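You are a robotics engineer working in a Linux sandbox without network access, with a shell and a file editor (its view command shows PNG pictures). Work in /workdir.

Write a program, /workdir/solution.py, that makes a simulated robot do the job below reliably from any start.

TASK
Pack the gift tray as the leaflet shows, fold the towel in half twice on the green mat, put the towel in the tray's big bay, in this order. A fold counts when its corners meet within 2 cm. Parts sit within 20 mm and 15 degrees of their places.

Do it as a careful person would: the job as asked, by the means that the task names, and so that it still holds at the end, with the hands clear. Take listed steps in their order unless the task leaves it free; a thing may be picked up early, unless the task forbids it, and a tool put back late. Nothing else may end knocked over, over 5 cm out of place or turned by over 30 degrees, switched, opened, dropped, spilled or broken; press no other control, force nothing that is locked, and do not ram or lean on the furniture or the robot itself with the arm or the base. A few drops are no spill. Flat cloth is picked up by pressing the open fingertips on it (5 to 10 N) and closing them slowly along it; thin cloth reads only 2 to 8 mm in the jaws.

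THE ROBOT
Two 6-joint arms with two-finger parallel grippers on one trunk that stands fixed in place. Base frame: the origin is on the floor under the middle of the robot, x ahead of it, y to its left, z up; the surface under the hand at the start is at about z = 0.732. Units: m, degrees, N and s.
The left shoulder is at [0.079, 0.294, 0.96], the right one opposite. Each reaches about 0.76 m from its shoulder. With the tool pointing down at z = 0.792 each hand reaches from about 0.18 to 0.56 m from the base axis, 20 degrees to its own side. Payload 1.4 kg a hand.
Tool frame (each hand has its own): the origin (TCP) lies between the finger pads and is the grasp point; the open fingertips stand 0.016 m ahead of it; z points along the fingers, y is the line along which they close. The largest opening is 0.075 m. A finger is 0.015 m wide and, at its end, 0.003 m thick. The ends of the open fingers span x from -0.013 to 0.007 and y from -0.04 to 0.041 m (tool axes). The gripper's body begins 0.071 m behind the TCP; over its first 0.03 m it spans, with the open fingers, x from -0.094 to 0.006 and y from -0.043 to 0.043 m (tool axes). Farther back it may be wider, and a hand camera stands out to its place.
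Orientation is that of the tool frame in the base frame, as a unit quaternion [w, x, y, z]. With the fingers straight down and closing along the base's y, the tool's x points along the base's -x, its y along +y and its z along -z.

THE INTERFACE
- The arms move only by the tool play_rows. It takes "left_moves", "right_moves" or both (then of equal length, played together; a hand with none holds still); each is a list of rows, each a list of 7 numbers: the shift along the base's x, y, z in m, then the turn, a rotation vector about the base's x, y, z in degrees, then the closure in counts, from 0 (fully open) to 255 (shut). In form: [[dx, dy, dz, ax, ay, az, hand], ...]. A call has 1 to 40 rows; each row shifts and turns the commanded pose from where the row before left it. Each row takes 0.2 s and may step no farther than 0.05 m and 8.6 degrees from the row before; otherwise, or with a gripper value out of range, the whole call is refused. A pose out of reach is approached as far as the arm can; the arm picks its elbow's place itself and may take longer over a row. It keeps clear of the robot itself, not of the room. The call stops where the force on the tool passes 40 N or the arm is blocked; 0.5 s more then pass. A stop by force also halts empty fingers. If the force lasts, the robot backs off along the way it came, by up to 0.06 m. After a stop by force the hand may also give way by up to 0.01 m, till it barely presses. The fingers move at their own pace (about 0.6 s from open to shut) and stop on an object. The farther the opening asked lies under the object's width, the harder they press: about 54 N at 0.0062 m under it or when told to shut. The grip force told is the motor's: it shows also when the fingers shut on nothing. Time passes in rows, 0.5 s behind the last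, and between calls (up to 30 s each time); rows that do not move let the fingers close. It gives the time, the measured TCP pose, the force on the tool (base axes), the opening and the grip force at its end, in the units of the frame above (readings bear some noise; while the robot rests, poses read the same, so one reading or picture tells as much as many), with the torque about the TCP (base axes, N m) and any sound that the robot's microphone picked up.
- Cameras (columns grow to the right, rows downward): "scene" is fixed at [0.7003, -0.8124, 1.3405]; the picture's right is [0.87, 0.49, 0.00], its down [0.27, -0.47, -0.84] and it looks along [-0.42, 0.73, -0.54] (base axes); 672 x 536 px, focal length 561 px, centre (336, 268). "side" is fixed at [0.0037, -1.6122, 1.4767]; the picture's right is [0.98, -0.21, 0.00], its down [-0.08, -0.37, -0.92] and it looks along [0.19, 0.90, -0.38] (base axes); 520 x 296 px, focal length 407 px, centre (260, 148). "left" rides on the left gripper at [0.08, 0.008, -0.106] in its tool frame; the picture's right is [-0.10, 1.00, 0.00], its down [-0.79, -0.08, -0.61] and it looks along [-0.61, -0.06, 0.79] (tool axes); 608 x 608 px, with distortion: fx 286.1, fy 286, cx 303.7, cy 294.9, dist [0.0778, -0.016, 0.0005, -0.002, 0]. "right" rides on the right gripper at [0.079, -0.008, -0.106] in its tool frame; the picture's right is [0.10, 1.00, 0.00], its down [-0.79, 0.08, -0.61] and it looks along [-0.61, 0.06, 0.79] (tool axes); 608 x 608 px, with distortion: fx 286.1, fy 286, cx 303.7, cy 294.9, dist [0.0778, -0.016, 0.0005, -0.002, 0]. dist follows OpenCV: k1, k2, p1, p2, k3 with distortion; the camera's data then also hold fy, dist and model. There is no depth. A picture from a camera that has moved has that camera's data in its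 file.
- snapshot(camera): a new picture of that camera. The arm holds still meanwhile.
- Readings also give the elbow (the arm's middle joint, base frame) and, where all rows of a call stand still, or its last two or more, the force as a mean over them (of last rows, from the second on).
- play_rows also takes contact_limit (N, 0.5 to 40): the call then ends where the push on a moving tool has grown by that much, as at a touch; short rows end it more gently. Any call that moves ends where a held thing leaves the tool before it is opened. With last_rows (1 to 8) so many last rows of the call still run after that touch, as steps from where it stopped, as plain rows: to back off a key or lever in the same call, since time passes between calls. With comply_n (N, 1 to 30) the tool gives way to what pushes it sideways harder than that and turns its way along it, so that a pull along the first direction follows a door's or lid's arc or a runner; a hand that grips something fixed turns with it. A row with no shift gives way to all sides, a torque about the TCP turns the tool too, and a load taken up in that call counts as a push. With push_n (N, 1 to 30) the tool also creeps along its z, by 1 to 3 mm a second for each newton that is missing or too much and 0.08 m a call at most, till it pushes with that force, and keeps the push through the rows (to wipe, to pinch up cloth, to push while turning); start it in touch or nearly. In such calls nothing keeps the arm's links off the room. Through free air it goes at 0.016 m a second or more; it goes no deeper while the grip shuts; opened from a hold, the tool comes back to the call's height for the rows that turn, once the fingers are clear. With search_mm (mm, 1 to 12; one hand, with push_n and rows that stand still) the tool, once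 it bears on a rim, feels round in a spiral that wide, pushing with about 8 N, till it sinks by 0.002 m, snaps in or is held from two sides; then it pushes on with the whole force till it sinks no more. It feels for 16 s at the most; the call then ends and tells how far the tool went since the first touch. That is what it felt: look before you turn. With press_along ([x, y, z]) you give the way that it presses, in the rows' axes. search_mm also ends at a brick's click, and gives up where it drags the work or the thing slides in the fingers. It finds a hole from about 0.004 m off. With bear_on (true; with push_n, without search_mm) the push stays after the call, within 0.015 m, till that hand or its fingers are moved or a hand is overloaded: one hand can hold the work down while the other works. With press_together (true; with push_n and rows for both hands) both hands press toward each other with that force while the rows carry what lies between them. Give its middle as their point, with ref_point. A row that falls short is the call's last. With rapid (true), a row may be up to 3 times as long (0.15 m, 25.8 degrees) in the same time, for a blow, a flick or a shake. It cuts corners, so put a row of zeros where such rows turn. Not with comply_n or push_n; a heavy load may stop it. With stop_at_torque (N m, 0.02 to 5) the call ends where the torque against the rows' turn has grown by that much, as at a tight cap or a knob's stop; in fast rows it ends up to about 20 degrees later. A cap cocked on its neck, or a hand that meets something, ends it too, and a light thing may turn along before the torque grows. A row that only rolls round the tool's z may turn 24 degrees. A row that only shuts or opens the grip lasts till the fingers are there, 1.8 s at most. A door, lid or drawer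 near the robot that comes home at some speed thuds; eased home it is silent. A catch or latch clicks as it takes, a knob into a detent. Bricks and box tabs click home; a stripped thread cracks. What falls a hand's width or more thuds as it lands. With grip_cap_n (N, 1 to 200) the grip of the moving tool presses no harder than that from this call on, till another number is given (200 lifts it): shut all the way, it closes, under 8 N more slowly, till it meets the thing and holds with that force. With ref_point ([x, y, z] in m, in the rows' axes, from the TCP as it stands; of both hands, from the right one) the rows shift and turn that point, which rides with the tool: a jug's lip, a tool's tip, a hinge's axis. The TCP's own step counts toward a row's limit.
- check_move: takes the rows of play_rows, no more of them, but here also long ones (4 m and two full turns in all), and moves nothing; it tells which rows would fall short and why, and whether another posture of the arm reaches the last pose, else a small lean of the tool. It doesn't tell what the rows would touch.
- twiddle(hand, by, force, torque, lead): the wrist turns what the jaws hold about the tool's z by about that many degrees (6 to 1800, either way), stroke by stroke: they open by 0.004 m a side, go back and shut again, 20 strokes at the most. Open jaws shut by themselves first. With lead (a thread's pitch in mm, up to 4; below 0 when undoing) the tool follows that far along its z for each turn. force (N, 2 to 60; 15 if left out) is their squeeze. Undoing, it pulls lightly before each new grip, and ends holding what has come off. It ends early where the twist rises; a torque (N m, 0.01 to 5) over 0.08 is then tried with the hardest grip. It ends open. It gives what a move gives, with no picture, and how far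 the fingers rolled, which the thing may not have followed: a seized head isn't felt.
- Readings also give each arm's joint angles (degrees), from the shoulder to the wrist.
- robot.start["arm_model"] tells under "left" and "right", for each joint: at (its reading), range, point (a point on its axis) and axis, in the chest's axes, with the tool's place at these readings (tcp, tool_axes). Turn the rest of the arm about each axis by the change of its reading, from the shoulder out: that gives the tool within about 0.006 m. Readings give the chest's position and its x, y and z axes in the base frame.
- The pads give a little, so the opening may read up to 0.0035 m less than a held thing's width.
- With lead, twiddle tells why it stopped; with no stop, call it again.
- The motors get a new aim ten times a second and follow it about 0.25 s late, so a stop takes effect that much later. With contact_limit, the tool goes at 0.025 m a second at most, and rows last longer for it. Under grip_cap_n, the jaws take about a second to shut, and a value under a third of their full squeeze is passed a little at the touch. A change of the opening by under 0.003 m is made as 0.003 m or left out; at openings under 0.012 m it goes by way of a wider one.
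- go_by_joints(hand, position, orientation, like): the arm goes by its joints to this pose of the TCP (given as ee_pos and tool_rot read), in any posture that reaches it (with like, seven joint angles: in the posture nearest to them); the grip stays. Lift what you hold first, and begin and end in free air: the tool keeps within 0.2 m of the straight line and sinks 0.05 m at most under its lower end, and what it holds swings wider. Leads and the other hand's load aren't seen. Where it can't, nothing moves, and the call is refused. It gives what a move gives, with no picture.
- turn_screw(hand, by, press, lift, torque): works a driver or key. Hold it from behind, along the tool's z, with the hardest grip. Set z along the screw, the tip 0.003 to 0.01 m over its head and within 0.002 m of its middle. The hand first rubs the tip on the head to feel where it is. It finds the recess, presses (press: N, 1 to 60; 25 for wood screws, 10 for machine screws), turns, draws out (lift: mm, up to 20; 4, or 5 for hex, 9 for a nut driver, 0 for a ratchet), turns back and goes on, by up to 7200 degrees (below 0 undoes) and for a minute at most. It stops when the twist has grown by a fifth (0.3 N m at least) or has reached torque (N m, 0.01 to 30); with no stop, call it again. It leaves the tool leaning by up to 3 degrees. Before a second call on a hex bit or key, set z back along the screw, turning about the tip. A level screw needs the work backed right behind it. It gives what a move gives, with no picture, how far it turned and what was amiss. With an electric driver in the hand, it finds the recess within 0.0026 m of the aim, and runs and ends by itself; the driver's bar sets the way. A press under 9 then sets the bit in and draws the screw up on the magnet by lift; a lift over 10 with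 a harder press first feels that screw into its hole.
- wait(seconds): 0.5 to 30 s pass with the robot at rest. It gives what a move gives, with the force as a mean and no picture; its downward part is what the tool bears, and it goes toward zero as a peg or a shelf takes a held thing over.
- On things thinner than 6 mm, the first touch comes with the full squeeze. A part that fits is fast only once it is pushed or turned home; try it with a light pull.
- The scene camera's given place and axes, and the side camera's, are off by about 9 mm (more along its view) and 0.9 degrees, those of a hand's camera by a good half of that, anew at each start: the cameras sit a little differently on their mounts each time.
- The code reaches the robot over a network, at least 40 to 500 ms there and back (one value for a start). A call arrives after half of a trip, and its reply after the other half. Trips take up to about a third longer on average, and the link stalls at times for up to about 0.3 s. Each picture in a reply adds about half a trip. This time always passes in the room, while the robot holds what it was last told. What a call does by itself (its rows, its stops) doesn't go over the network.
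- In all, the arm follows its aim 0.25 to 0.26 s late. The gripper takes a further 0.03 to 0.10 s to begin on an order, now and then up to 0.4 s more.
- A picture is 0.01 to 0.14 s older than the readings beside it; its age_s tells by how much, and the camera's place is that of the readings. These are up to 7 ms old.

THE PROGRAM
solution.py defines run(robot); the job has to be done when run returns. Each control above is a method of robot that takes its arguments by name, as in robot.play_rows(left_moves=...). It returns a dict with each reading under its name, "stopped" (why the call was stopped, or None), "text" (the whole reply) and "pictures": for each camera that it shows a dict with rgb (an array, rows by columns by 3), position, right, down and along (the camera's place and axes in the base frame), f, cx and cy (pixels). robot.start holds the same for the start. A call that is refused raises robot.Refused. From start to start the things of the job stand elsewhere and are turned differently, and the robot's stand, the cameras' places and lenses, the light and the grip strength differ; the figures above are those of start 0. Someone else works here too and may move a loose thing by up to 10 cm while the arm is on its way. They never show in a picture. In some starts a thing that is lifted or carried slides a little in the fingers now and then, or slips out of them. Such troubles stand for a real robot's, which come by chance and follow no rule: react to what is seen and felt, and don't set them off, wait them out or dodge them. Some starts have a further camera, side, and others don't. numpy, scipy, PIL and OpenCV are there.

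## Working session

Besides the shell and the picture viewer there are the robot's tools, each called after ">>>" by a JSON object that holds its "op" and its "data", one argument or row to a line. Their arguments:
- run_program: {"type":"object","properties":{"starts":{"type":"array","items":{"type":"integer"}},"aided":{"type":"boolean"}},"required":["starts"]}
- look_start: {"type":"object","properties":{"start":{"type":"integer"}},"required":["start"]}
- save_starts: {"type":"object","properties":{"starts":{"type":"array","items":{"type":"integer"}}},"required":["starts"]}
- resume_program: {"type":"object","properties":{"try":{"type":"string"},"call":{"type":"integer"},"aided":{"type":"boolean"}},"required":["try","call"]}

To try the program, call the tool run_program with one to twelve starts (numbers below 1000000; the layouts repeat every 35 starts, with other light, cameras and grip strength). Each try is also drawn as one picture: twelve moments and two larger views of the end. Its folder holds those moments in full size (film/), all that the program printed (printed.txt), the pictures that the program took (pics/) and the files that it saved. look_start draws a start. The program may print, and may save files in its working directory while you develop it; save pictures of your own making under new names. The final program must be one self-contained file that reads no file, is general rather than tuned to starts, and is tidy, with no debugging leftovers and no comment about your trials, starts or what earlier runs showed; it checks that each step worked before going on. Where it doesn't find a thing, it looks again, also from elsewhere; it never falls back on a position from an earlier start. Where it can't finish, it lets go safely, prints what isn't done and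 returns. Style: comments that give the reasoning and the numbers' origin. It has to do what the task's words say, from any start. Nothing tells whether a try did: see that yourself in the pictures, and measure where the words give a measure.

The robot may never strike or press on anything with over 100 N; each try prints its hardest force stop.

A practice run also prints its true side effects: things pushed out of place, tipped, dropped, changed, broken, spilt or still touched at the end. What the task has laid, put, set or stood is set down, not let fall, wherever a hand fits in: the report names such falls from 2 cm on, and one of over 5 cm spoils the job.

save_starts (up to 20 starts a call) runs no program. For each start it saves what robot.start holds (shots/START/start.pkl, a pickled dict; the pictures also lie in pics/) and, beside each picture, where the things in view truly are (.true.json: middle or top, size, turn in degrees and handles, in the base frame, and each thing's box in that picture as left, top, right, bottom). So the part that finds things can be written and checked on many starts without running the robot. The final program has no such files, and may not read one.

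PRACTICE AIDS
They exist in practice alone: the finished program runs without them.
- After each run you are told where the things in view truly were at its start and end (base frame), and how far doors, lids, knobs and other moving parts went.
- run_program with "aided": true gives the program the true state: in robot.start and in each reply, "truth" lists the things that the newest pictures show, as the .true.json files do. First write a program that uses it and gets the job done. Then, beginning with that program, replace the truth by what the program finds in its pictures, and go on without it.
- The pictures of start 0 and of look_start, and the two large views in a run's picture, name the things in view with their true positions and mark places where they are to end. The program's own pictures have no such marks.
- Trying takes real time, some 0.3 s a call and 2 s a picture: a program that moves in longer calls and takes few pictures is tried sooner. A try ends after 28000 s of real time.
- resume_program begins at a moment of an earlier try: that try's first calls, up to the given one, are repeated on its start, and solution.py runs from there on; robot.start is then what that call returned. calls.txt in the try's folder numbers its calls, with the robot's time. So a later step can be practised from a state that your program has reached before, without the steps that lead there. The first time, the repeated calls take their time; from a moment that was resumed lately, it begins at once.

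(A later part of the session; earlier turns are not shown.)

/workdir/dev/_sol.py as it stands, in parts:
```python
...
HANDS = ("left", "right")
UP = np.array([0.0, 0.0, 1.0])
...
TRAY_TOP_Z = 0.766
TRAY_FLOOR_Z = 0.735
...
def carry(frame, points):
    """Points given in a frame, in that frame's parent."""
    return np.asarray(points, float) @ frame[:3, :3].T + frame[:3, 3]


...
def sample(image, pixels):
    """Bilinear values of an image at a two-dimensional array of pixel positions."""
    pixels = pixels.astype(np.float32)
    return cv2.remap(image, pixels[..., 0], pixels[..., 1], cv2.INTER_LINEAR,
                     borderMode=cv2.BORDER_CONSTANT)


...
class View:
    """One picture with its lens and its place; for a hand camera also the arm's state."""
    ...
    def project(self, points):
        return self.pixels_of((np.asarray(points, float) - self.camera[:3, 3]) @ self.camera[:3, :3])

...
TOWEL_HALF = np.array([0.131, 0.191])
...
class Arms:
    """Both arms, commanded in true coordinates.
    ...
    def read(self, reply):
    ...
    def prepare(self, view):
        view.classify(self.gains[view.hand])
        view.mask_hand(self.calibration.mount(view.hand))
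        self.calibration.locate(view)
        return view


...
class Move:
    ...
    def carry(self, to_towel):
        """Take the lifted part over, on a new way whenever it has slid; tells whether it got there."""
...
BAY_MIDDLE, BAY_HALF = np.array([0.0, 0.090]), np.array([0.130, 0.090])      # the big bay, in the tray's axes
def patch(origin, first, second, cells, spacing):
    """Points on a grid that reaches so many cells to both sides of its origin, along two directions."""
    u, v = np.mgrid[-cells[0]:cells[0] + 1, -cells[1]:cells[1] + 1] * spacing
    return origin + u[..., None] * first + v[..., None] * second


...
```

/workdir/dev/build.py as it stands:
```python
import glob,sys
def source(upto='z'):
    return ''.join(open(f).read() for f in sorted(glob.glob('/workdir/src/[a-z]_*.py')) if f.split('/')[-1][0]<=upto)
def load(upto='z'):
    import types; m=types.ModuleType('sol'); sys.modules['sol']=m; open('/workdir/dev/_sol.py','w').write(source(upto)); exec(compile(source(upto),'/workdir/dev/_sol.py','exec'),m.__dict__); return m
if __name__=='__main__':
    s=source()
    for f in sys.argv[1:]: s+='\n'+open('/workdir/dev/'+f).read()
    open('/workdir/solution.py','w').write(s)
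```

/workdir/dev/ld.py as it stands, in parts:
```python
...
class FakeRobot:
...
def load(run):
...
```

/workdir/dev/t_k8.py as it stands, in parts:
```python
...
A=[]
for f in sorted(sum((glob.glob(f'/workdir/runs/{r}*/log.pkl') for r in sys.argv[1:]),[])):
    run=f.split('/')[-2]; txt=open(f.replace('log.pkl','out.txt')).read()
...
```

```bash
cd /workdir/dev && cat aid.py spy.py e12.py e15.py e17.py rc.py; cat ../runs/040_start209/out.txt | tail -30
```

```text
# ---- development harness (never part of the final program)
import pickle, time, traceback
np.set_printoptions(linewidth=220,suppress=True,precision=4)
def out(*a):
    with open('out.txt','a') as f: print(*a,file=f)
class Tap:
    """logs calls and keeps pictures"""
    def __init__(s,robot):
        s.robot=robot; s.start=robot.start; s.Refused=robot.Refused; s.log=[]; s.last=robot.start; s.T={}; s.n=0; s.t0=time.time(); s.note(robot.start)
    def note(s,r):
        T=r.get('truth') or []; T=T['things'] if isinstance(T,dict) else T
        for t in T: s.T[t['name']]=t
        return T
    def play_rows(s,**k):
        t=time.time(); r=s.robot.play_rows(**k); s.last=r; s.n+=1
        hs=[h for h in HANDS if h+'_moves' in k]
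        out('#%d t%.1f (%.0f+%.1f)'%(s.n,r['t'],t-s.t0,time.time()-t),len(k[hs[0]+'_moves']),{a:b for a,b in k.items() if 'moves' not in a} or '',*[x for h in hs for x in (h[0],r[h+'_ee_pos'],np.delete(r[h+'_joint angles'],2).round().astype(int),'F',r[h+'_contact_force'],'w',r[h+'_gripper_width'],r[h+'_grasp_force'])],r['stopped'] or '', [l for l in r['text'].split('\n') if 'sound' in l.lower() or 'heard' in l.lower()] or '')
        return r
    def snapshot(s,camera):
        t=time.time(); r=s.robot.snapshot(camera=camera); s.n+=1; T=s.note(r)
        s.log.append(dict(n=s.n,cam=camera,pic=dict(r['pictures'][camera]),truth=T,read={k:v for k,v in s.last.items() if k not in('pictures','truth','text')}))
        out('#%d snap'%s.n,camera,'idx',len(s.log)-1,'(%.1f)'%(time.time()-t))
        return r
    def save(s,**extra):
        pickle.dump(dict(log=s.log,T=s.T,**extra),open('log.pkl','wb'))
_pic=Arms.picture
def _picture(self,hand):
    v=_pic(self,hand); self.robot.log[-1].update(joints=v.joints,slack=v.slack,opening=v.opening,view=None); return v
Arms.picture=_picture
def gauge(arms,T):
    m=T['green mat']; return arms.calibration.mat@inverse(flat_pose(*m['top'][:2],MAT_Z,wrap(m['yaw']+90,180)))
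NAMES=['blue left-foot slide','blue right-foot slide','soap bar','nail brush','bubble bath']
real_run=run
def run(robot):
    tap=Tap(robot); arms=Arms(tap)
    try: arms=experiment(tap,arms) or arms
    except Exception: out(traceback.format_exc()); print(traceback.format_exc().strip().split("\n")[-1])
    tap.save(state=arms.calibration.state,cov=arms.calibration.covariance,gains=arms.gains)
def checkpoint(tap,obj):
    class P(pickle.Pickler):
        def persistent_id(s,o):
            if o is tap: return 'tap'
            if isinstance(o,type) and o.__name__ in globals() and globals()[o.__name__] is o: return 'cls:'+o.__name__
    with open('ck_%d.pkl'%tap.n,'wb') as f: P(f).dump((obj,tap.T))
    out('CHECKPOINT',tap.n)
def restore(tap,run,n):
    class U(pickle.Unpickler):
        def persistent_load(s,p): return tap if p=='tap' else globals()[p[4:]]
    obj,T=U(open(f'/workdir/runs/{run}/ck_{n}.pkl','rb')).load(); tap.T={**T,**tap.T}; tap.n=n; return obj
# ---- logs what the program believes against the truth (if aided)
def part_truth(tap,arms,part,like=None):
    n=NAMES[['left slide','right slide','soap','brush','bottle'].index(part.name)]; t=tap.T.get(n)
    if t is None or 'green mat' not in tap.T: return None,{}
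    F=gauge(arms,tap.T)@flat_pose(*t['centre'][:2],t['foot_top_z'][0],t['yaw']+(90 if 'slide' in n else 0))
    if like is not None:
        F=min((F@flat_pose(0,0,0,u-part.turns[0]) for u in (part.turns if len(part.turns)<4 else range(360))),key=lambda f:gap(f,like)[1])
    return F,t
def show(F): return 'None' if F is None else '(%.0f,%.0f,%.0f|%.0f t%.0f)'%(*F[:3,3]*1e3,yaw_of(F),np.degrees(np.arccos(np.clip(F[2,2],-1,1))))
def perr(sc,part,P):
    if P is None: return 'LOST'
    F,t=part_truth(sc.arms.robot,sc.arms,part,P)
    if F is None: return show(P)
    e=(carry(P,part.middle)-carry(gauge(sc.arms,sc.arms.robot.T),t['centre']))*1e3
    return '%s err %s yaw %.0f truetilt %d'%(show(P),e.round().astype(int),yaw_of(inverse(F)@P),t['tilt'])
def spy(cls,name,after):
    f=getattr(cls,name)
    def g(self,*a,**k):
        t=time.process_time(); r=f(self,*a,**k); after(self,a,r,time.process_time()-t); return r
    setattr(cls,name,g)
def _mark(sc,part,kind,prior):
    sc.arms.robot.log[-1].update(part=part.name,kind=kind,prior=prior,state=sc.arms.calibration.state.copy())
_last={}
spy(Scene,'match',lambda s,a,r,t:_last.__setitem__(a[0].name,r))
spy(Scene,'look',lambda s,a,r,t:s.arms.robot.log[-1].update(camera=r.camera,tool=r.tool,state=s.arms.calibration.state.copy(),poses={p.name:p.pose for p in s.parts}))
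spy(Scene,'recheck',lambda s,a,r,t:(_mark(s,a[0],'rest',a[0].pose),out('RECHECK',a[0].name,r,perr(s,a[0],a[0].pose),'q%.2f s%.2f'%_last[a[0].name][2:],[(p.name,'q%.2f s%.2f'%_last[p.name][2:]) for p in s.parts if p.pose is None] or '')))
spy(Scene,'search',lambda s,a,r,t:out('SEARCHED',a[0].name,perr(s,a[0],a[0].pose),'%.0fs'%t))
spy(Scene,'examine',lambda s,a,r,t:out('EXAMINED',a[0].name,r,a[1].round(3)))
spy(Scene,"inspect",lambda s,a,r,t:out("INSPECTED",a[0].name,perr(s,a[0],a[0].pose),s.is_packed(a[0])))
spy(Scene,"follow_tray",lambda s,a,r,t:out("!TRAY",show(s.arms.calibration.tray)))
spy(Planner,"tug",lambda s,a,r,t:out("TUG",s.part.name,r and (r[0],r[2])))
spy(Scene,'explore',lambda s,a,r,t:[out('FOUND',p.name,perr(s,p,p.pose)) for p in s.parts]+[out('explore %.0fs'%t)])
def _slid(m,a,r,t):
    P=m.arms.tool(m.hand)@m.held; _mark(m.scene,m.part,'held',P); q=_last[m.part.name]
    out('SLID' if r else 'INHAND',m.part.name,perr(m.scene,m.part,P),'q%.2f s%.2f'%q[2:],'w',m.arms.opening[m.hand])
spy(Move,'has_slid',_slid)
for _n in ('approach','close','carry','lower','deliver'): spy(Move,_n,lambda m,a,r,t,_n=_n:r or out('FAILED',_n,m.part.name))
spy(Part,'lose',lambda p,a,r,t:out('LOSE',p.name,p.hint.round(3)))
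def _plan(P,a,pl,t):
    part=P.part
    if not pl: return out('PLAN NONE',part.name)
    g=part.grips[pl.grip]; T=part.pose@g
    out('PLAN',part.name,pl.hand,'c%.1f'%pl.cost,'tilt%d'%np.degrees(np.arcsin(-T[2,0])),'pin',((g[:3,3]+g[:3,:3]@PINCH)*1e3).round(),'hd%d'%np.degrees(np.arctan2(-g[0,1],g[1,1])),'w%d o%d'%(part.width(pl.grip)*1e3,pl.opening*1e3),'goal',show(pl.goal),'%.1fs'%t)
spy(Planner,'next_move',_plan)
def report(tap,sc):
    tap.snapshot('scene')
    for p in sc.parts:
        F,t=part_truth(tap,sc.arms,p)
        if F is not None: F=inverse(sc.arms.calibration.tray)@F; print(p.name,((F[:2,3]-p.place)*1e3).round(),round(yaw_of(F)),end='; ')
def mm(arms,p): return (carry(inverse(arms.calibration.mat),p)*1e3).round(1).tolist()
def tcorners(tap,arms,label='',snap=False):
    if snap and 'towel' in tap.T: tap.snapshot('scene')
    if 'towel' not in tap.T: return np.zeros((4,3))
    t=tap.T['towel']; G=gauge(arms,tap.T); c=carry(G,np.array(t.get('own_corners') or t['corners']))
    L=carry(inverse(arms.calibration.mat),c)*1e3; d=lambda i,j:(L[i]-L[j])[:2].round().astype(int).tolist()
    out('TOWEL',label,L.round().astype(int).tolist(),'c1-c0',d(1,0),'c2-c3',d(2,3),'c2-c0',d(2,0),'c3-c0',d(3,0))
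    return L
def flat_spread(L): return round(max(np.linalg.norm((a-b)[:2]) for a in L for b in L))
def _meas(T,a,r,t):
    f=inverse(T.arms.calibration.mat)@T.frame; out('MEASURED',T.layers,(f[:2,3]*1e3).round(),round(yaw_of(f),1),[mm(T.arms,c)[:2] for c in T.corners.values()]); tcorners(T.arms.robot,T.arms,'m%d'%T.layers)
    T.arms.robot.log[-1].update(towel=(T.layers,T.frame,T.half))
spy(Towel,'measure',_meas)
def _pinch(T,a,r,t):
    out('PINCH' if r else '!PINCH FAILED',T.layers,[T.arms.opening[h] for h in a[2]],r and {h:round(p.inset*1e3,1) for h,p in r.items()},'corners',[mm(T.arms,T.corner(a[0],al))[:2] for al in a[1].values()])
spy(Towel,'pinch',_pinch)
spy(Towel,'left_behind',lambda T,a,r,t:r and out('!LEFT BEHIND'))
def _pose(T,a,r,t,n):
    R=(r[0] if isinstance(r,tuple) else r); out(n,a[0] if isinstance(a[0],str) else '',mm(T.arms,carry(R,(0,0,.016))),'z',R[:3,2].round(2),'y',R[:3,1].round(2),r[1] if isinstance(r,tuple) else '')
for _n in ('pinch_pose','landing_pose','hanging_pose'): spy(Towel,_n,lambda T,a,r,t,_n=_n:_pose(T,a,r,t,_n))
_look=Scene.look
def _tl(s,h):
    v=_look(s,h)
    if getattr(s,'tw',0) and s.arms.opening[h]<.015: tcorners(s.arms.robot,s.arms,'held'); out('  tip',mm(s.arms,carry(v.tool,(0,0,.016))))
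    return v
Scene.look=_tl
_grip=Arms.grip
def _tg(s,hands,opening,rows=1,**o):
    rel=rows==4 and opening>.04 and 'towel' in s.robot.T and getattr(s,'tw',0)
    if rel:
        for h in hands: s.picture(h)
        tcorners(s.robot,s,'landed'); out('  LANDED',{h:mm(s,carry(s.tool(h),(0,0,.016))) for h in hands})
    return _grip(s,hands,opening,rows,**o)
Arms.grip=_tg
def variant(options):
    import os,random; v=random.Random(os.urandom(8)).choice(options); out('VARIANT',v); print('V',v,end=' '); return v
def towel_part(tap,sc):
    arms=sc.arms; sc.tw=arms.tw=1; T=Towel(sc); T.measure(); checkpoint(tap,T)
    T.fold(FAR,{'right':RIGHT,'left':LEFT},range(0,50,5),.055,{'right':.012*RIGHT,'left':.003*RIGHT}); checkpoint(tap,T); L=tcorners(tap,arms); print('F1',(L[1]-L[0])[:2].round(),(L[2]-L[3])[:2].round(),end=' ')
    T.fold(LEFT,{'left':NEAR},[0],.08,{'left':.001*RIGHT}); checkpoint(tap,T); L=tcorners(tap,arms); print('F2',(L[1:]-L[0])[:,:2].round().astype(int).tolist(),flat_spread(L),end=' ')
    globals()['PEEL']=variant((0.,.05,.09)); T.stow(); sc.look_at(carry(arms.calibration.tray,(0,.09,0)),.28,steep=True); L=tcorners(tap,arms,'stowed'); print('S',(L[1:]-L[0])[:,:2].round().astype(int).tolist(),flat_spread(L))
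    for h in HANDS: sc.go(h,PARKED[h])
def experiment(tap,arms):
    sc=Scene(arms); sc.explore(); towel_part(tap,sc)
# the whole job, with logs
import resource
SC=[]
spy(Scene,'__init__',lambda s,a,r,t:SC.append(s))
def rss(): return resource.getrusage(resource.RUSAGE_SELF).ru_maxrss//1024
spy(Scene,'explore',lambda s,a,r,t:(checkpoint(s.arms.robot,s),out('RSS',rss())))
_pack=pack
def pack(sc,p): _pack(sc,p); checkpoint(sc.arms.robot,sc)
def _f1(T,a,r,t): L=tcorners(T.arms.robot,T.arms); out('F1',(L[1]-L[0])[:2].round(),(L[2]-L[3])[:2].round()); checkpoint(T.arms.robot,T)
def _f2(T,a,r,t): L=tcorners(T.arms.robot,T.arms); out('F2',(L[1:]-L[0])[:,:2].round().astype(int).tolist(),flat_spread(L)); checkpoint(T.arms.robot,T)
def _st(T,a,r,t): L=tcorners(T.arms.robot,T.arms); out('FS',(L[1:]-L[0])[:,:2].round().astype(int).tolist(),flat_spread(L))
spy(Towel,'fold_first',_f1); spy(Towel,'fold_second',_f2); spy(Towel,'stow',_st)
def experiment(tap,arms):
    try: real_run(tap)
    except Exception: out(traceback.format_exc()); print(traceback.format_exc()[-300:])
    out('RSS',rss()); tap.snapshot('scene'); sc=SC[0]; txt=[]
    for p in sc.parts:
        F,t=part_truth(tap,sc.arms,p)
        if F is not None: F=inverse(sc.arms.calibration.tray)@F; txt+=[p.name,((F[:2,3]-p.place)*1e3).round(),round(yaw_of(F))]
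    out('PARTS',*txt); return sc.arms
# towel only, with structured records
import random,os
R=random.Random(os.urandom(8)); REC=[]
def local(arms,F): return inverse(arms.calibration.mat)@F
def rec(kind,T,hands=(),snap=False,**k):
    arms=T.arms; tap=arms.robot
    if snap:
        for h in hands: T.scene.look(h)
    t=tap.T.get('towel'); c=None if t is None else carry(inverse(arms.calibration.mat)@gauge(arms,tap.T),np.array(t.get('own_corners') or t['corners']))
    REC.append(dict(kind=kind,n=tap.n,layers=T.layers,truth=c,frame=local(arms,T.frame),seen={w:carry(inverse(arms.calibration.mat),p) for w,p in T.corners.items()},
        tool={h:local(arms,arms.tool(h)) for h in hands},w={h:arms.opening[h] for h in hands},G={h:arms.squeeze[h] for h in hands},F={h:arms.force[h] for h in hands},J={h:arms.joints[h] for h in hands},mat=arms.calibration.mat,tray=arms.calibration.tray,**k))
    pickle.dump(dict(rec=REC,V=VAR),open('rec.pkl','wb'))
TW=[]; VAR={}
spy(Towel,'__init__',lambda T,a,r,t:TW.append(T))
spy(Towel,'measure',lambda T,a,r,t:rec('measured',T))
spy(Towel,'pinch',lambda T,a,r,t:rec('pinched',T,list(a[2]),snap=bool(r),ok=r and {h:(p.inset,carry(inverse(T.arms.calibration.mat),p.farthest)) for h,p in r.items()},planned={h:local(T.arms,p) for h,p in a[2].items()}))
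spy(Towel,'let_go',lambda T,a,r,t:rec('left',T,list(a[0]),planned={h:local(T.arms,p) for h,p in a[0].items()}))
spy(Towel,'stow',lambda T,a,r,t:rec('stowed',T))
_send=Arms.send
def _s(s,poses,openings,**o):
    hs=list(poses); last=openings[hs[0]][-1]; T=TW and TW[-1].frame is not None and TW[-1]
    shut=T and last==0 and s.opening[hs[0]]>.025; opens=T and last>0 and s.asked_opening[hs[0]]==0
    if shut: rec('pressed',T,hs)
    if opens: rec('landed',T,hs,snap=True)
    r=_send(s,poses,openings,**o)
    if shut: rec('shut',T,hs,stopped=r)
    if opens: rec('opened',T,hs)
    return r
Arms.send=_s
def _f1(T,a,r,t): L=tcorners(T.arms.robot,T.arms); out('F1',(L[1]-L[0])[:2].round(),(L[2]-L[3])[:2].round())
def _f2(T,a,r,t): L=tcorners(T.arms.robot,T.arms); out('F2',(L[1:]-L[0])[:,:2].round().astype(int).tolist(),flat_spread(L))
def _st(T,a,r,t): L=tcorners(T.arms.robot,T.arms); out('FS',(L[1:]-L[0])[:,:2].round().astype(int).tolist(),flat_spread(L))
spy(Towel,'fold_first',_f1); spy(Towel,'fold_second',_f2); spy(Towel,'stow',_st)
def choose(): pass
def experiment(tap,arms):
    choose(); out('VARIANT',VAR); sc=Scene(arms); sc.explore(); T=Towel(sc); checkpoint(tap,T)
    T.fold_first(); T.fold_second(); T.stow(); withdraw(sc)
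from ld import *
import glob,sys
def recs(runs):
    for f in sorted(sum((glob.glob(f'/workdir/runs/{r}*/rec.pkl') for r in runs),[])):
        d=pickle.load(open(f,'rb')); yield f.split('/')[-2].replace('start',''),d['V'],d['rec']
def tilt(t): return np.degrees(np.arcsin(-t[2,0]))
def cycle(R,L):
    """the records of the last pinch with L layers"""
    ks=[k for k,r in enumerate(R) if r['layers']==L and r['kind']=='pinched' and r['ok']]
    if not ks: return None
    k=ks[-1]; o={'pinched':R[k],'tries':sum(r['layers']==L and r['kind']=='pinched' for r in R)}
    for r in R[:k]:
        if r['kind'] in('measured','pressed','shut') and r['layers']==L: o[r['kind']]=r
    for r in R[k+1:]:
        if r['kind'] in('landed','opened','left') and r['layers']==L: o.setdefault(r['kind'],r)
        if r['kind'] in('measured','stowed'): o['after']=r; break
    return o if 'after' in o else None
def fmt(r): return ' '.join(v if isinstance(v,str) else '%s %.1f'%(k,v) if k=='w' else '%s %.0f'%(k,v) for k,v in r.items())
def stats(rows,key):
    K=[k for k,v in rows[0].items() if not isinstance(v,str)]; A=np.array([[r[k] for k in K] for r in rows],float)
    with np.errstate(all='ignore'): print('  N',len(A),*['%s %.1f±%.1f(%.1f)'%(k,A[:,i].mean(),A[:,i].std(),np.corrcoef(A[:,i],A[:,K.index(key)])[0,1]) for i,k in enumerate(K) if A[:,i].std()>0])
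def tip(r,h): return fingertips(r['tool'][h])*1e3
def f1(runs):
    rows=[]
    for n,V,R in recs(runs):
        c=cycle(R,1)
        if not c: continue
        ini,pin,lan,fin=(c[k]['truth']*1e3 for k in('measured','pinched','landed','after'))
        for b,t,h in zip((0,3),(1,2),('right','left')):
            P,S,A,B=(tip(c[k],h) for k in('pressed','shut','landed','left')); e=np.interp(P[1],ini[[1,2],1],ini[[1,2],0]); o=c['pressed']['w'][h]*1e3
            rows.append(dict(run=n,h=h[0],o=o,tries=c['tries'],stop=bool(c['shut']['stopped']),tilt=tilt(c['pressed']['tool'][h]),bite=e-P[0]+o/2,pz=P[2],Fz=c['pressed']['F'][h][2],cx=S[0]-P[0],w=c['landed']['w'][h]*1e3,G=c['landed']['G'][h],
               inj=(262-1e3*(c['pinched']['ok'][h][1][0]-c['landed']['seen'][(-1,1 if h=='left' else -1)][0])) if isinstance(c['pinched']['ok'][h],tuple) else 0,seen=c['landed']['seen'][(-1,1 if h=='left' else -1)][0]*1e3-pin[b,0],slide=pin[b,0]-ini[b,0],slide2=lan[b,0]-pin[b,0],slide3=fin[b,0]-lan[b,0],land=A[0]-lan[b,0],z=A[2],flap=A[0]-fin[t,0],res=fin[t,0]-fin[b,0],resy=fin[t,1]-fin[b,1],cz=fin[t,2]))
    return rows
def f2(runs):
    rows=[]; h='left'
    for n,V,R in recs(runs):
        c=cycle(R,2)
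        if not c: continue
        ini,pin,lan,fin=(c[k]['truth']*1e3 for k in('measured','pinched','landed','after')); P,S,A=(tip(c[k],h) for k in('pressed','shut','landed')); o=c['pressed']['w'][h]*1e3; tl=c['landed']['tool'][h]
        rows.append(dict(run=n,V=str(V),tries=c['tries'],tilt=tilt(c['pressed']['tool'][h]),ltilt=tilt(tl),lbank=np.degrees(np.arcsin(tl[2,1]*np.sign(tl[1,1]))),bite=ini[3,1]-P[1]+o/2,cy=S[1]-P[1],w=c['landed']['w'][h]*1e3,
           slide=pin[0,1]-ini[0,1],slide2=lan[0,1]-pin[0,1],slide3=fin[0,1]-lan[0,1],land=A[1]-lan[0,1],z=A[2],flap3=A[1]-fin[3,1],flap2=A[1]-fin[2,1],f1y=ini[2,1]-ini[3,1],y1=fin[1,1]-fin[0,1],y2=fin[2,1]-fin[0,1],y3=fin[3,1]-fin[0,1],
           dx2=(fin[2,0]-A[0])-(ini[2,0]-P[0]),dx3=(fin[3,0]-A[0])-(ini[3,0]-P[0]),x1=fin[1,0]-fin[0,0],x2=fin[2,0]-fin[0,0],x3=fin[3,0]-fin[0,0],z3=fin[3,2],S=spread(fin)))
    return rows
def spread(L): return max(np.linalg.norm((a-b)[:2]) for a in L for b in L)
def f3(runs):
    rows=[]; h='right'
    for n,V,R in recs(runs):
        c=cycle(R,4)
        if not c: continue
        ini,fin=(c[k]['truth']*1e3 for k in('measured','after')); P,S,A=(tip(c[k],h) for k in('pressed','shut','landed')); o=c['pressed']['w'][h]*1e3
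        a=(ini-ini[0])[:,:2]@[[0,1],[-1,0]]; d=(fin-fin[0])[:,:2]; e=d-a
        rows.append(dict(run=n,o=o,tries=c['tries'],stop=bool(c['shut']['stopped']),bite=P[1]-ini[0,1]+o/2,cy=S[1]-P[1],w=c['landed']['w'][h]*1e3,flap=fin[0,0]-A[0],du1=e[1,0],du2=e[2,0],du3=e[3,0],dv1=e[1,1],dv2=e[2,1],dv3=e[3,1],u1=d[1,0],u2=d[2,0],u3=d[3,0],v1=d[1,1],v2=d[2,1],v3=d[3,1],z3=fin[3,2],S0=spread(ini),S=spread(fin)))
    return rows
if __name__=='__main__':
    runs=sys.argv[2:]
    if '1' in sys.argv[1]:
        rows=f1(runs)
        for h in 'rl':
            for r in sorted((r for r in rows if r['h']==h),key=lambda r:(round(r['o']/2),r['flap'])): print(fmt(r))
            stats([r for r in rows if r['h']==h],'flap')
    for k,f,key in(('2',f2,'flap3'),('3',f3,'du1')):
        if k in sys.argv[1]:
            rows=f(runs); [print(fmt(r)) for r in rows]; stats(rows,key)
#176 t357.3 (1194+9.6) 3  r [0.3819, -0.3604, 0.7821] [ -4  34 108  49  87 -96] F [-2.6, 0.2, 1.5] w 0.0111 45.1  
#177 t358.6 (1204+6.8) 3  r [0.3818, -0.3597, 0.7819] [ -4  34 108  49  87 -96] F [-0.1, -0.7, 0.0] w 0.0111 45.7  
#178 snap right idx 51 (2.2)
#179 t361.4 (1213+8.7) 4  r [0.376, -0.3592, 0.7822] [ -4  35 108  50  87 -95] F [0.0, 0.3, 0.3] w 0.0751 0.0  
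#180 t363.6 (1222+6.6) 8  r [0.3711, -0.3595, 0.8478] [ -4  27 103  63  87 -95] F [-0.1, -0.5, -1.6] w 0.0751 0.1  
#181 t365.9 (1228+1.7) 6  r [0.3512, -0.3025, 0.8973] [ 15  16 110  61 104 -64] F [-2.3, -1.1, -0.4] w 0.0751 0.1  
#182 snap right idx 52 (1.5)
Traceback (most recent call last):
  File "solution.py", line 2586, in run
    try: arms=experiment(tap,arms) or arms
              ~~~~~~~~~~^^^^^^^^^^
  File "solution.py", line 2754, in experiment
    cycle(T,pick(),True)
    ~~~~~^^^^^^^^^^^^^^^
  File "solution.py", line 2739, in cycle
    if final: T.stow(); return True
              ~~~~~~^^
  File "solution.py", line 2619, in g
    t=time.process_time(); r=f(self,*a,**k); after(self,a,r,time.process_time()-t); return r
                             ~^^^^^^^^^^^^^
  File "solution.py", line 2619, in g
    t=time.process_time(); r=f(self,*a,**k); after(self,a,r,time.process_time()-t); return r
                             ~^^^^^^^^^^^^^
  File "solution.py", line 2494, in stow
    self.check_stowed()
    ~~~~~~~~~~~~~~~~~^^
  File "solution.py", line 2505, in check_stowed
    raise Trouble("the towel does not lie folded in the big bay")
<run_path>.Trouble: the towel does not lie folded in the big bay
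```

```bash
cd /workdir/dev && cat t_p.py ld.py lg.py t_s1.py; python3 t_p.py 040_start209 182; ls ../runs/040_start209; cat ../src/g_sight.py | head -80; sed -n 1,140p ../src/b_calib.py
```

```text
from rc import *
d=pickle.load(open('/workdir/runs/%s/log.pkl'%sys.argv[1],'rb')); byn={e['n']:e for e in d['log']}
sheet([cv2.resize(byn[int(n)]['pic']['rgb'],(600,600)) for n in sys.argv[2:]],3)
import os; os.environ['OMP_NUM_THREADS']='1'
import build,pickle,time; build.load('y'); from sol import *
np.set_printoptions(linewidth=220,suppress=True,precision=4)
class FakeRobot:
    def __init__(s,start): s.start=start
def load(run):
    d=pickle.load(open(f'/workdir/runs/{run}/log.pkl','rb')); arms=Arms(FakeRobot(d['log'][0]['read']))
    arms.calibration.state=d['state']; arms.calibration.covariance=d['cov']; arms.gains=d['gains']; V=[]
    for e in d['log']:
        if e['cam'] in HANDS: v=arms.prepare(View(e['pic'],e['cam'],e['joints'],e['slack'],e['opening']))
        else: v=View(e['pic']); v.classify(np.ones(3))
        v.e=e; V.append(v)
    m=d['T'].get('green mat'); G=arms.calibration.mat@inverse(flat_pose(*m['top'][:2],MAT_Z,wrap(m['yaw']+90,180))) if m else None
    return arms,V,d,G
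NAMES=['blue left-foot slide','blue right-foot slide','soap bar','nail brush','bubble bath']
def crop(v,c,size,out=300,img=None):
    u=v.project(np.array([c]))[0]; z=((c-v.camera[:3,3])@v.camera[:3,2]); k=out/(size*286/z*(1+.5*np.sum(((u-v.centre)/286)**2)))
    M=np.array([[k,0,out/2-k*u[0]],[0,k,out/2-k*u[1]]]); return cv2.warpAffine(v.rgb if img is None else img,M,(out,out),flags=cv2.INTER_CUBIC),M
def sheet(ims,cols,name='m'):
    ims=list(ims); ims+=[np.zeros_like(ims[0])]*(-len(ims)%cols)
    cv2.imwrite(f'/workdir/pics/{name}.png',np.vstack([np.hstack(ims[i:i+cols]) for i in range(0,len(ims),cols)])[:,:,::-1])
def ck(run,n=None):
    import glob,sol
    f=f'/workdir/runs/{run}/ck_{n}.pkl' if n else sorted(glob.glob(f'/workdir/runs/{run}/ck_*.pkl'),key=lambda f:int(f.split('_')[-1][:-4]))[-1]
    class U(pickle.Unpickler):
        def persistent_load(s,p): return None if p=='tap' else getattr(sol,p[4:])
    return U(open(f,'rb')).load()
from ld import *
import io
def ckpt(run,n=None):
    import glob,sol
    fs=sorted(glob.glob(f'/workdir/runs/{run}/ck_*.pkl'),key=lambda f:int(f.split('_')[-1][:-4])); f=fs[0] if n is None else f'/workdir/runs/{run}/ck_{n}.pkl'
    class U(pickle.Unpickler):
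        def persistent_load(s,p): return None if p=='tap' else getattr(sol,p[4:])
    return U(open(f,'rb')).load()[0]
class Log:
    def __init__(s,run):
        s.d=pickle.load(open(f'/workdir/runs/{run}/log.pkl','rb')); s.L=s.d['log']; s.sc=ckpt(run); s.arms=s.sc.arms; s.parts={p.name:p for p in s.sc.parts}
        s.byn={e['n']:k for k,e in enumerate(s.L)}
    def view(s,n):
        e=s.e=s.L[s.byn[n]]
        if 'state' in e: s.arms.calibration.state=e['state'].copy()
        v=s.arms.prepare(View(e['pic'],e['cam'],e['joints'],e['slack'],e['opening']))
        if 'camera' in e:
            v.camera,v.tool=e['camera'],e['tool']
            for p in s.sc.parts: p.pose=e['poses'][p.name]
        m=s.d['T'].get('green mat'); s.G=s.arms.calibration.mat@inverse(flat_pose(*m['top'][:2],MAT_Z,wrap(m['yaw']+90,180))) if m else None
        return v
    def truth(s,name):
        n=NAMES[list(s.parts).index(name)]; t=next((t for t in s.e['truth'] if t['name']==n),None)
        return None if t is None else s.G@flat_pose(*t['centre'][:2],t['foot_top_z'][0],t['yaw']+(90 if 'slide' in n else 0))
from rc import *
ims=[]
for n,V,R in recs([sys.argv[1]]):
    c=cycle(R,4)
    if not c: continue
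    f=lambda v:str(np.round(v).astype(int).tolist()).replace(' ','')
    tl=c['landed']['tool']['right']; A=tip(c['landed'],'right'); ini=c['measured']['truth']*1e3; P=tip(c['pressed'],'right')
    rot=lambda d:np.c_[-d[:,1],d[:,0],d[:,2]]
    print(n,'axes z',tl[:3,2].round(2),'ini',f(rot(ini-P)),'pinched',f(rot(c['pinched']['truth']*1e3-tip(c['pinched'],'right'))),'landed',f(c['landed']['truth']*1e3-A),'fin',f(c['after']['truth']*1e3-A),'Az %.0f'%A[2])
    if n.split('_')[1] in sys.argv[2:]:
        d=pickle.load(open(f'/workdir/runs/{n.replace("_","_start")}/log.pkl','rb')); byn={e['n']:e for e in d['log']}
        for k in('measured','pinched','landed','after'):
            ims.append(cv2.resize(byn[max(m for m in byn if m<=c[k]['n'])]['pic']['rgb'][:450,80:530],(450,450)))
        del d
sheet(ims,4)
calls.txt
ck_34.pkl
film
film.png
log.pkl
out.txt
pics
printed.txt
rec.pkl
solution.py


# ---------------------------------------------------------------------------------------------
# Finding the parts in pictures
# ---------------------------------------------------------------------------------------------

# Each material's colour after white balance, as (red - green, green - blue) in shares of the
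# brightness: a line from its purest to its most washed-out look, and how far off it may be.
COLOURS = {"table": ((0.33, -0.012), (0.015, 0.012), 0), "mat": ((-0.13, 0.09), (-0.06, 0.045), 0),
           "cloth": ((-0.078, -0.073), (-0.05, -0.045), 0), "stripe": ((-0.05, -0.045), (0.003, 0.01), 0),
           "wood": ((0.17, 0.17), (0.06, 0.10), 0), "grey": ((0.0, 0.005), (0.02, 0.035), 0),
           "foam": ((-0.12, -0.13), (-0.088, -0.086), 0.09),
           "soap": ((0.03, 0.058), (-0.015, -0.005), 0.04), "label": ((-0.09, -0.083), (0.005, 0.02), 0.06),
           "red": ((0.60, -0.01), (0.38, -0.015), 0.16), "bristles": ((0.45, 0.0), (0.025, 0.057), 0.04),
           "yellow": ((0.10, 0.35), (0.075, 0.24), 0.09), "cap": ((0.012, 0.032), (0.005, 0.018), 0.04)}
COLOUR_STEP = 0.015      # a colour nearer to one material by this much counts fully for it

# Large things are drawn from many points, as some of these may lie behind the camera.
TABLE_CLOUD = box_surface((-0.2, -0.8, -0.02), (0.49, 0.493, TABLE_Z - MAT_Z), 0.03)
MAT_CLOUD = box_surface((*-MAT_HALF, -0.002), (*MAT_HALF, 0.001), 0.02)
TRAY_CLOUDS = [box_surface(corners.min(0), corners.max(0), 0.02) for corners in TRAY_SOLIDS]


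def colour_distance(hues, name):
    a, b = np.array(COLOURS[name][:2], np.float32)
    along = np.clip((hues - a) @ (b - a) / ((b - a) @ (b - a)), 0, 1)
    return np.linalg.norm(hues - a - along[..., None] * (b - a), axis=-1)


class Solid:
    """A convex body that shows some of the materials; with none given, it may show anything."""

    def __init__(self, points, *materials):
        self.points, self.materials = points, materials
        self.faces = spatial.ConvexHull(points).equations

    def may_hide(self, eye, points):
        """It cannot if it is flat, or if one of its faces has the eye and the points outside."""
        core = points.mean(0) + 0.8 * (points - points.mean(0))      # their place is not exact
        heights = np.vstack([eye, core]) @ self.faces[:, :3].T + self.faces[:, 3]
        return self.points[:, 2].max() > TOWEL_Z + 0.002 and not (heights > -0.003).all(0).any()


class Screen:
    """A view cast onto a plane through the scene: there, straight edges are straight again."""

    def __init__(self, view, frame, half, cell):
        self.grid = Grid(-np.ones(2) * half, np.ones(2) * half + cell / 2, cell)
        self.camera, self.to_plane = view.camera[:3, 3], inverse(frame)
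        self.eye = carry(self.to_plane, self.camera)
        pixels = view.project(self.grid.points @ frame[:3, :2].T + frame[:3, 3])
        self.hues = -np.diff(sample(view.shares, pixels), axis=-1)
        self.steps = sample(view.steps, pixels)
        self.clear = sample(np.float32(view.clear & ~view.cream), pixels) > 0.9

    def blank(self):
        return np.zeros(self.grid.shape, np.uint8)

    def paint(self, image, points, value):
        local = carry(self.to_plane, points) - self.eye
        local = local[local[:, 2] < -0.01]
        if len(local) > 2:
            flat = self.eye[:2] - local[:, :2] * self.eye[2] / local[:, 2:]
            fill_hull(image, (flat - self.grid.low)[:, ::-1] / self.grid.cell, value)

    def weigh(self, part, solids, frame=None):
        """Per colour of the part, how far each cell speaks for it (+1) or for its background (-1).

        The solids are listed from back to front. Cells where one may hide the part count nothing.
        """
        behind, hidden = self.blank(), self.blank()
        for k, solid in enumerate(solids):
            hides = (not solid.materials if frame is None
                     else solid.may_hide(self.camera, carry(frame, part.surface)))
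            self.paint(hidden if hides else behind, solid.points, k + 1)
        kinds = [("grey",)] + [solid.materials or ("grey",) for solid in solids]
        background = np.ones(self.grid.shape, np.float32)
        for name in {name for k in np.unique(behind) for name in kinds[k]}:
            cells = np.array([name in kind for kind in kinds])[behind]
            background[cells] = np.minimum(background[cells], colour_distance(self.hues[cells], name))


# ---------------------------------------------------------------------------------------------
# Pictures
# ---------------------------------------------------------------------------------------------

def sample(image, pixels):
    """Bilinear values of an image at a two-dimensional array of pixel positions."""
    pixels = pixels.astype(np.float32)
    return cv2.remap(image, pixels[..., 0], pixels[..., 1], cv2.INTER_LINEAR,
                     borderMode=cv2.BORDER_CONSTANT)


def disc(radius):
    return cv2.getStructuringElement(cv2.MORPH_ELLIPSE, (2 * radius + 1, 2 * radius + 1))


def grown(mask, radius):
    return cv2.dilate(mask.astype(np.uint8), disc(radius)) > 0


def opened(mask, radius):
    return cv2.morphologyEx(mask.astype(np.uint8), cv2.MORPH_OPEN, disc(radius)) > 0


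def fill_hull(image, pixels, value):
    hull = cv2.convexHull(np.round(np.clip(pixels, -3e4, 3e4) * 16).astype(np.int32))
    cv2.fillConvexPoly(image, hull, value, cv2.LINE_8, 4)


def outline_points(colours, inside, outside, least_area):
    """Points, to a fraction of a pixel, where a region of one kind borders on another."""
    inside = opened(inside, 1).astype(np.uint8)
    height, width = inside.shape
    steps = np.arange(-4, 4.01, 0.5)
    found = [np.zeros((0, 2))]
    for contour in cv2.findContours(inside, cv2.RETR_LIST, cv2.CHAIN_APPROX_NONE)[0]:
        if cv2.contourArea(contour) < least_area:
            continue
        points = contour[:, 0].astype(float)
        along = unit(np.roll(points, -5, 0) - np.roll(points, 5, 0))
        points, normals = points[::3], np.c_[-along[::3, 1], along[::3, 0]]
        keep = (points.min(1) > 7) & (points[:, 0] < width - 8) & (points[:, 1] < height - 8)
        beside = np.round(points + 5 * normals).astype(int)
        keep[keep] = outside[beside[keep, 1], beside[keep, 0]]
        points, normals = points[keep], normals[keep]
        if not len(points):
            continue
        # The edge lies where the share of the inner colour along the normal adds up to.
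        values = sample(colours, points[:, None] + normals[:, None] * steps[:, None])
        outer = values[:, -2:].mean(1)
        step = values[:, :2].mean(1) - outer
        share = np.einsum("nkc,nc->nk", values - outer[:, None], step)
        share = np.clip(share / ((step ** 2).sum(1)[:, None] + 1e-6), 0, 1)
        found.append(points + normals * (share.sum(1) * 0.5 - 4.25)[:, None])
    return np.vstack(found)


class View:
    """One picture with its lens and its place; for a hand camera also the arm's state."""

    def __init__(self, picture, hand=None, joints=None, slack=None, opening=None):
        self.rgb = picture["rgb"]
        self.height, self.width = self.rgb.shape[:2]
        self.focus = np.array([picture["f"], picture.get("fy", picture["f"])], float)
        self.centre = np.array([picture["cx"], picture["cy"]], float)
        self.distortion = np.array(picture.get("dist", np.zeros(5)), float)
        u, _, v = np.linalg.svd(np.array([picture[k] for k in ("right", "down", "along")]).T)
        self.camera = pose(picture["position"], u @ v)
        self.hand, self.joints, self.slack, self.opening = hand, joints, slack, opening
        self.tool = None
        self.clear = np.ones((self.height, self.width), bool)    # not hidden by the own hand

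    def classify(self, gains):
        """Sort the pixels by colour shares, which shade and exposure leave alone."""
        smooth = cv2.GaussianBlur(self.rgb.astype(np.float32), (0, 0), 1.0)
        colours, burnt = smooth * gains.astype(np.float32) + 4, smooth > 245     # 4 calms the dark pixels
        self.colours = np.where(burnt, colours.max(2, keepdims=True), colours)      # white stays white
        self.brightness = self.colours.sum(2)
        self.shares = self.colours / self.brightness[..., None]
        self.steps = np.hypot(*np.gradient(np.log(self.brightness)))      # per pixel
        r, g, b = np.moveaxis(self.shares, 2, 0)
        self.green = (g - r > 0.04) & (g - b > 0.02)
        wood = (g - b > 0.075) & (r - g > 0.035) & (g - b < 0.14 + 0.6 * (r - g))
        # With its red burnt out, wood turns cream, and then cannot be told from the soap.
        self.cream = grown(self.rgb[..., 0] > 240, 1) & (g - b > 0.025) & (g - b < 0.16) & ~wood
        self.wood = wood | self.cream
        self.table = (r - g > 0.05) & (g - b < 0.045)
        self.blue = (b - r > 0.07) & (b > g)

    def pixels_of(self, local):
        """Pixels of points in the camera's frame; those behind it land far outside."""
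        x, y = np.moveaxis(local[..., :2] / np.maximum(local[..., 2:], 1e-4), -1, 0)
        k1, k2, p1, p2, k3 = self.distortion
        r2 = np.minimum(x * x + y * y, 2.6)      # the lens model ends at the picture's corners
        radial = 1 + r2 * (k1 + r2 * (k2 + r2 * k3))
        xc, yc = np.clip(x, -1.6, 1.6), np.clip(y, -1.6, 1.6)
        bent = np.stack([x * radial + 2 * p1 * xc * yc + p2 * (r2 + 2 * xc * xc),
                         y * radial + p1 * (r2 + 2 * yc * yc) + 2 * p2 * xc * yc], -1)
        return bent * self.focus + self.centre

    def project(self, points):
        return self.pixels_of((np.asarray(points, float) - self.camera[:3, 3]) @ self.camera[:3, :3])

    def depths(self, points):
        return (np.asarray(points, float) - self.camera[:3, 3]) @ self.camera[:3, 2]

    def shows(self, point):
        """How large things look at this point (1/m); 0 if it is out of sight."""
        column, row = np.round(self.project(point)).astype(int)
        inside = 20 < column < self.width - 20 and 20 < row < self.height - 20
        return 1 / np.linalg.norm(point - self.camera[:3, 3]) if inside and self.clear[row, column] else 0.0

    def rays(self, pixels):
        """Directions through pixels, in the camera's frame, scaled to a depth of 1."""
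        pixels = np.asarray(pixels, float).reshape(-1, 2)
        rays = np.c_[(pixels - self.centre) / self.focus, np.ones(len(pixels))]
        for _ in range(6):
            rays[:, :2] += (pixels - self.pixels_of(rays)) / self.focus / 1.1
        return rays

    def on_plane(self, pixels, z):
        rays = self.rays(pixels) @ self.camera[:3, :3].T
        depth = (z - self.camera[2, 3]) / np.minimum(rays[:, 2:], -1e-3)
        return self.camera[:3, 3] + rays * depth

    def mask_hand(self, mount):
        """Mark what the fingers and the gripper's body hide."""
        hidden = np.zeros((self.height, self.width), np.uint8)
        to_camera = inverse(mount)
        for side in (-1, 1):
            finger = self.pixels_of(carry(to_camera, finger_points(self.opening, side)))
            for first in range(0, len(finger) - 1, 3):
                fill_hull(hidden, finger[first:first + 4].reshape(-1, 2), 1)
        # Everything below the fingers' bases in the picture is the gripper, or of no use.
        edge = [(FINGER_NEAR_X, y, -0.053) for y in np.linspace(-0.11, 0.11, 12)]
        below = np.vstack([self.pixels_of(carry(to_camera, edge)),
                           [(2 * self.width, 2 * self.height), (-self.width, 2 * self.height)]])
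        cv2.fillPoly(hidden, [np.round(below).astype(np.int32)], 1)
        self.clear = ~grown(hidden, 3)
```

View /workdir/pics/m.png

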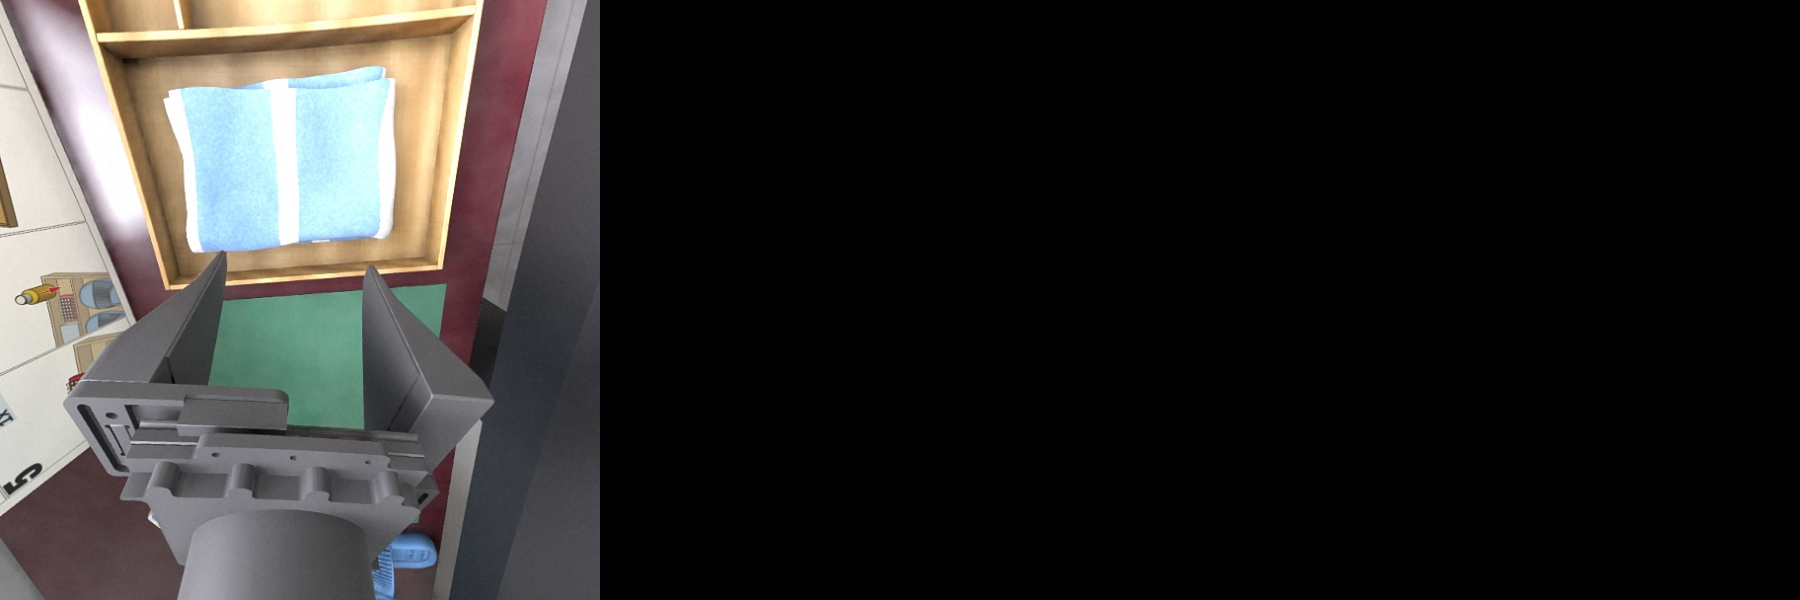

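```bash
cd /workdir/dev && cat > t_st.py <<'EOF'
from ld import *
import glob,sys
for f in sorted(sum((glob.glob(f'/workdir/runs/{r}*/log.pkl') for r in sys.argv[1:]),[])):
    try: d=pickle.load(open(f,'rb'))
    except Exception as e: continue
    txt=open(f.replace('log.pkl','out.txt')).read()
    if 'FS ' not in txt and 'check_stowed' not in txt: print(f,'no stow'); continue
    e=[e for e in d['log'] if e['cam'] in HANDS][-1]
    arms=Arms(FakeRobot(d['log'][0]['read'])); arms.calibration.state=e.get('state',d['state']); arms.calibration.covariance=d['cov']; arms.gains=d['gains']
    view=arms.prepare(View(e['pic'],e['cam'],e['joints'],e['slack'],e['opening']))
    if 'camera' in e: view.camera=e['camera']
    tray=arms.calibration.tray
    cells = patch(np.r_[BAY_MIDDLE, TRAY_TOP_Z - TRAY_FLOOR_Z], *np.eye(3)[:2], (53, 37), 0.0025)
    beyond = (np.abs(cells[..., :2] - BAY_MIDDLE) - BAY_HALF).max(-1); o=[]
    for m in (view.blue, view.shares[...,2]-view.shares[...,0]>-0.03, ~view.wood&view.clear):
        on_rim, inside = (sample(np.float32(m), view.project(carry(tray, cells - drop * UP))) for drop in (0, 0.014))
        o+=['%.2f %.2f |'%(on_rim[beyond > 0].mean(), inside[beyond < 0].mean() * BAY_HALF.prod() / TOWEL_HALF.prod()*4)]
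    print(f.split('/')[-2],e['n'],*o,'clear %.2f'%sample(np.float32(view.clear), view.project(carry(tray, cells))).mean()); del d
EOF
python3 t_st.py 032 034 039 040
```

```text
032_start10 399 0.00 0.75 | 0.02 1.01 | 0.00 1.06 | clear 0.96
032_start21 404 0.00 0.75 | 0.00 0.99 | 0.17 1.05 | clear 0.90
032_start22 386 0.00 0.76 | 0.01 1.02 | 0.00 1.04 | clear 0.95
032_start25 371 0.00 0.75 | 0.00 1.06 | 0.00 1.09 | clear 0.98
032_start27 369 0.00 0.76 | 0.04 1.00 | 0.00 1.03 | clear 0.92
032_start28 368 0.00 0.76 | 0.00 1.00 | 0.00 1.05 | clear 0.96
032_start29 396 0.00 0.81 | 0.02 1.04 | 0.00 1.06 | clear 0.98
032_start30 364 0.00 0.76 | 0.00 1.00 | 0.00 1.02 | clear 0.93
/workdir/runs/032_start31/log.pkl no stow
032_start32 368 0.00 0.78 | 0.03 1.04 | 0.00 1.07 | clear 0.98
/workdir/runs/034_start31/log.pkl no stow
/workdir/runs/034_start36/log.pkl no stow
/workdir/runs/034_start38/log.pkl no stow
/workdir/runs/034_start40/log.pkl no stow
/workdir/runs/034_start43/log.pkl no stow
/workdir/runs/034_start50/log.pkl no stow
/workdir/runs/034_start52/log.pkl no stow
/workdir/runs/034_start54/log.pkl no stow
/workdir/runs/039_start140/log.pkl no stow
/workdir/runs/039_start141/log.pkl no stow
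/workdir/runs/039_start142/log.pkl no stow
/workdir/runs/039_start143/log.pkl no stow
/workdir/runs/039_start145/log.pkl no stow
/workdir/runs/039_start147/log.pkl no stow
/workdir/runs/039_start152/log.pkl no stow
/workdir/runs/039_start158/log.pkl no stow
/workdir/runs/039_start159/log.pkl no stow
/workdir/runs/039_start161/log.pkl no stow
040_start175 179 0.00 0.74 | 0.04 0.97 | 0.00 0.98 | clear 0.90
040_start176 183 0.00 0.77 | 0.01 1.00 | 0.00 1.04 | clear 0.96
/workdir/runs/040_start177/log.pkl no stow
040_start178 177 0.00 0.78 | 0.00 1.01 | 0.00 1.04 | clear 0.94
040_start180 190 0.00 0.78 | 0.00 1.01 | 0.00 1.04 | clear 0.94
040_start182 180 0.00 0.73 | 0.00 1.01 | 0.00 1.03 | clear 0.94
040_start187 204 0.00 0.77 | 0.03 1.02 | 0.00 1.05 | clear 0.95
040_start193 181 0.00 0.77 | 0.00 1.00 | 0.00 1.04 | clear 0.97
040_start194 183 0.00 0.77 | 0.00 1.01 | 0.00 1.04 | clear 0.93
040_start209 182 0.00 0.18 | 0.01 0.98 | 0.00 1.00 | clear 0.98
```

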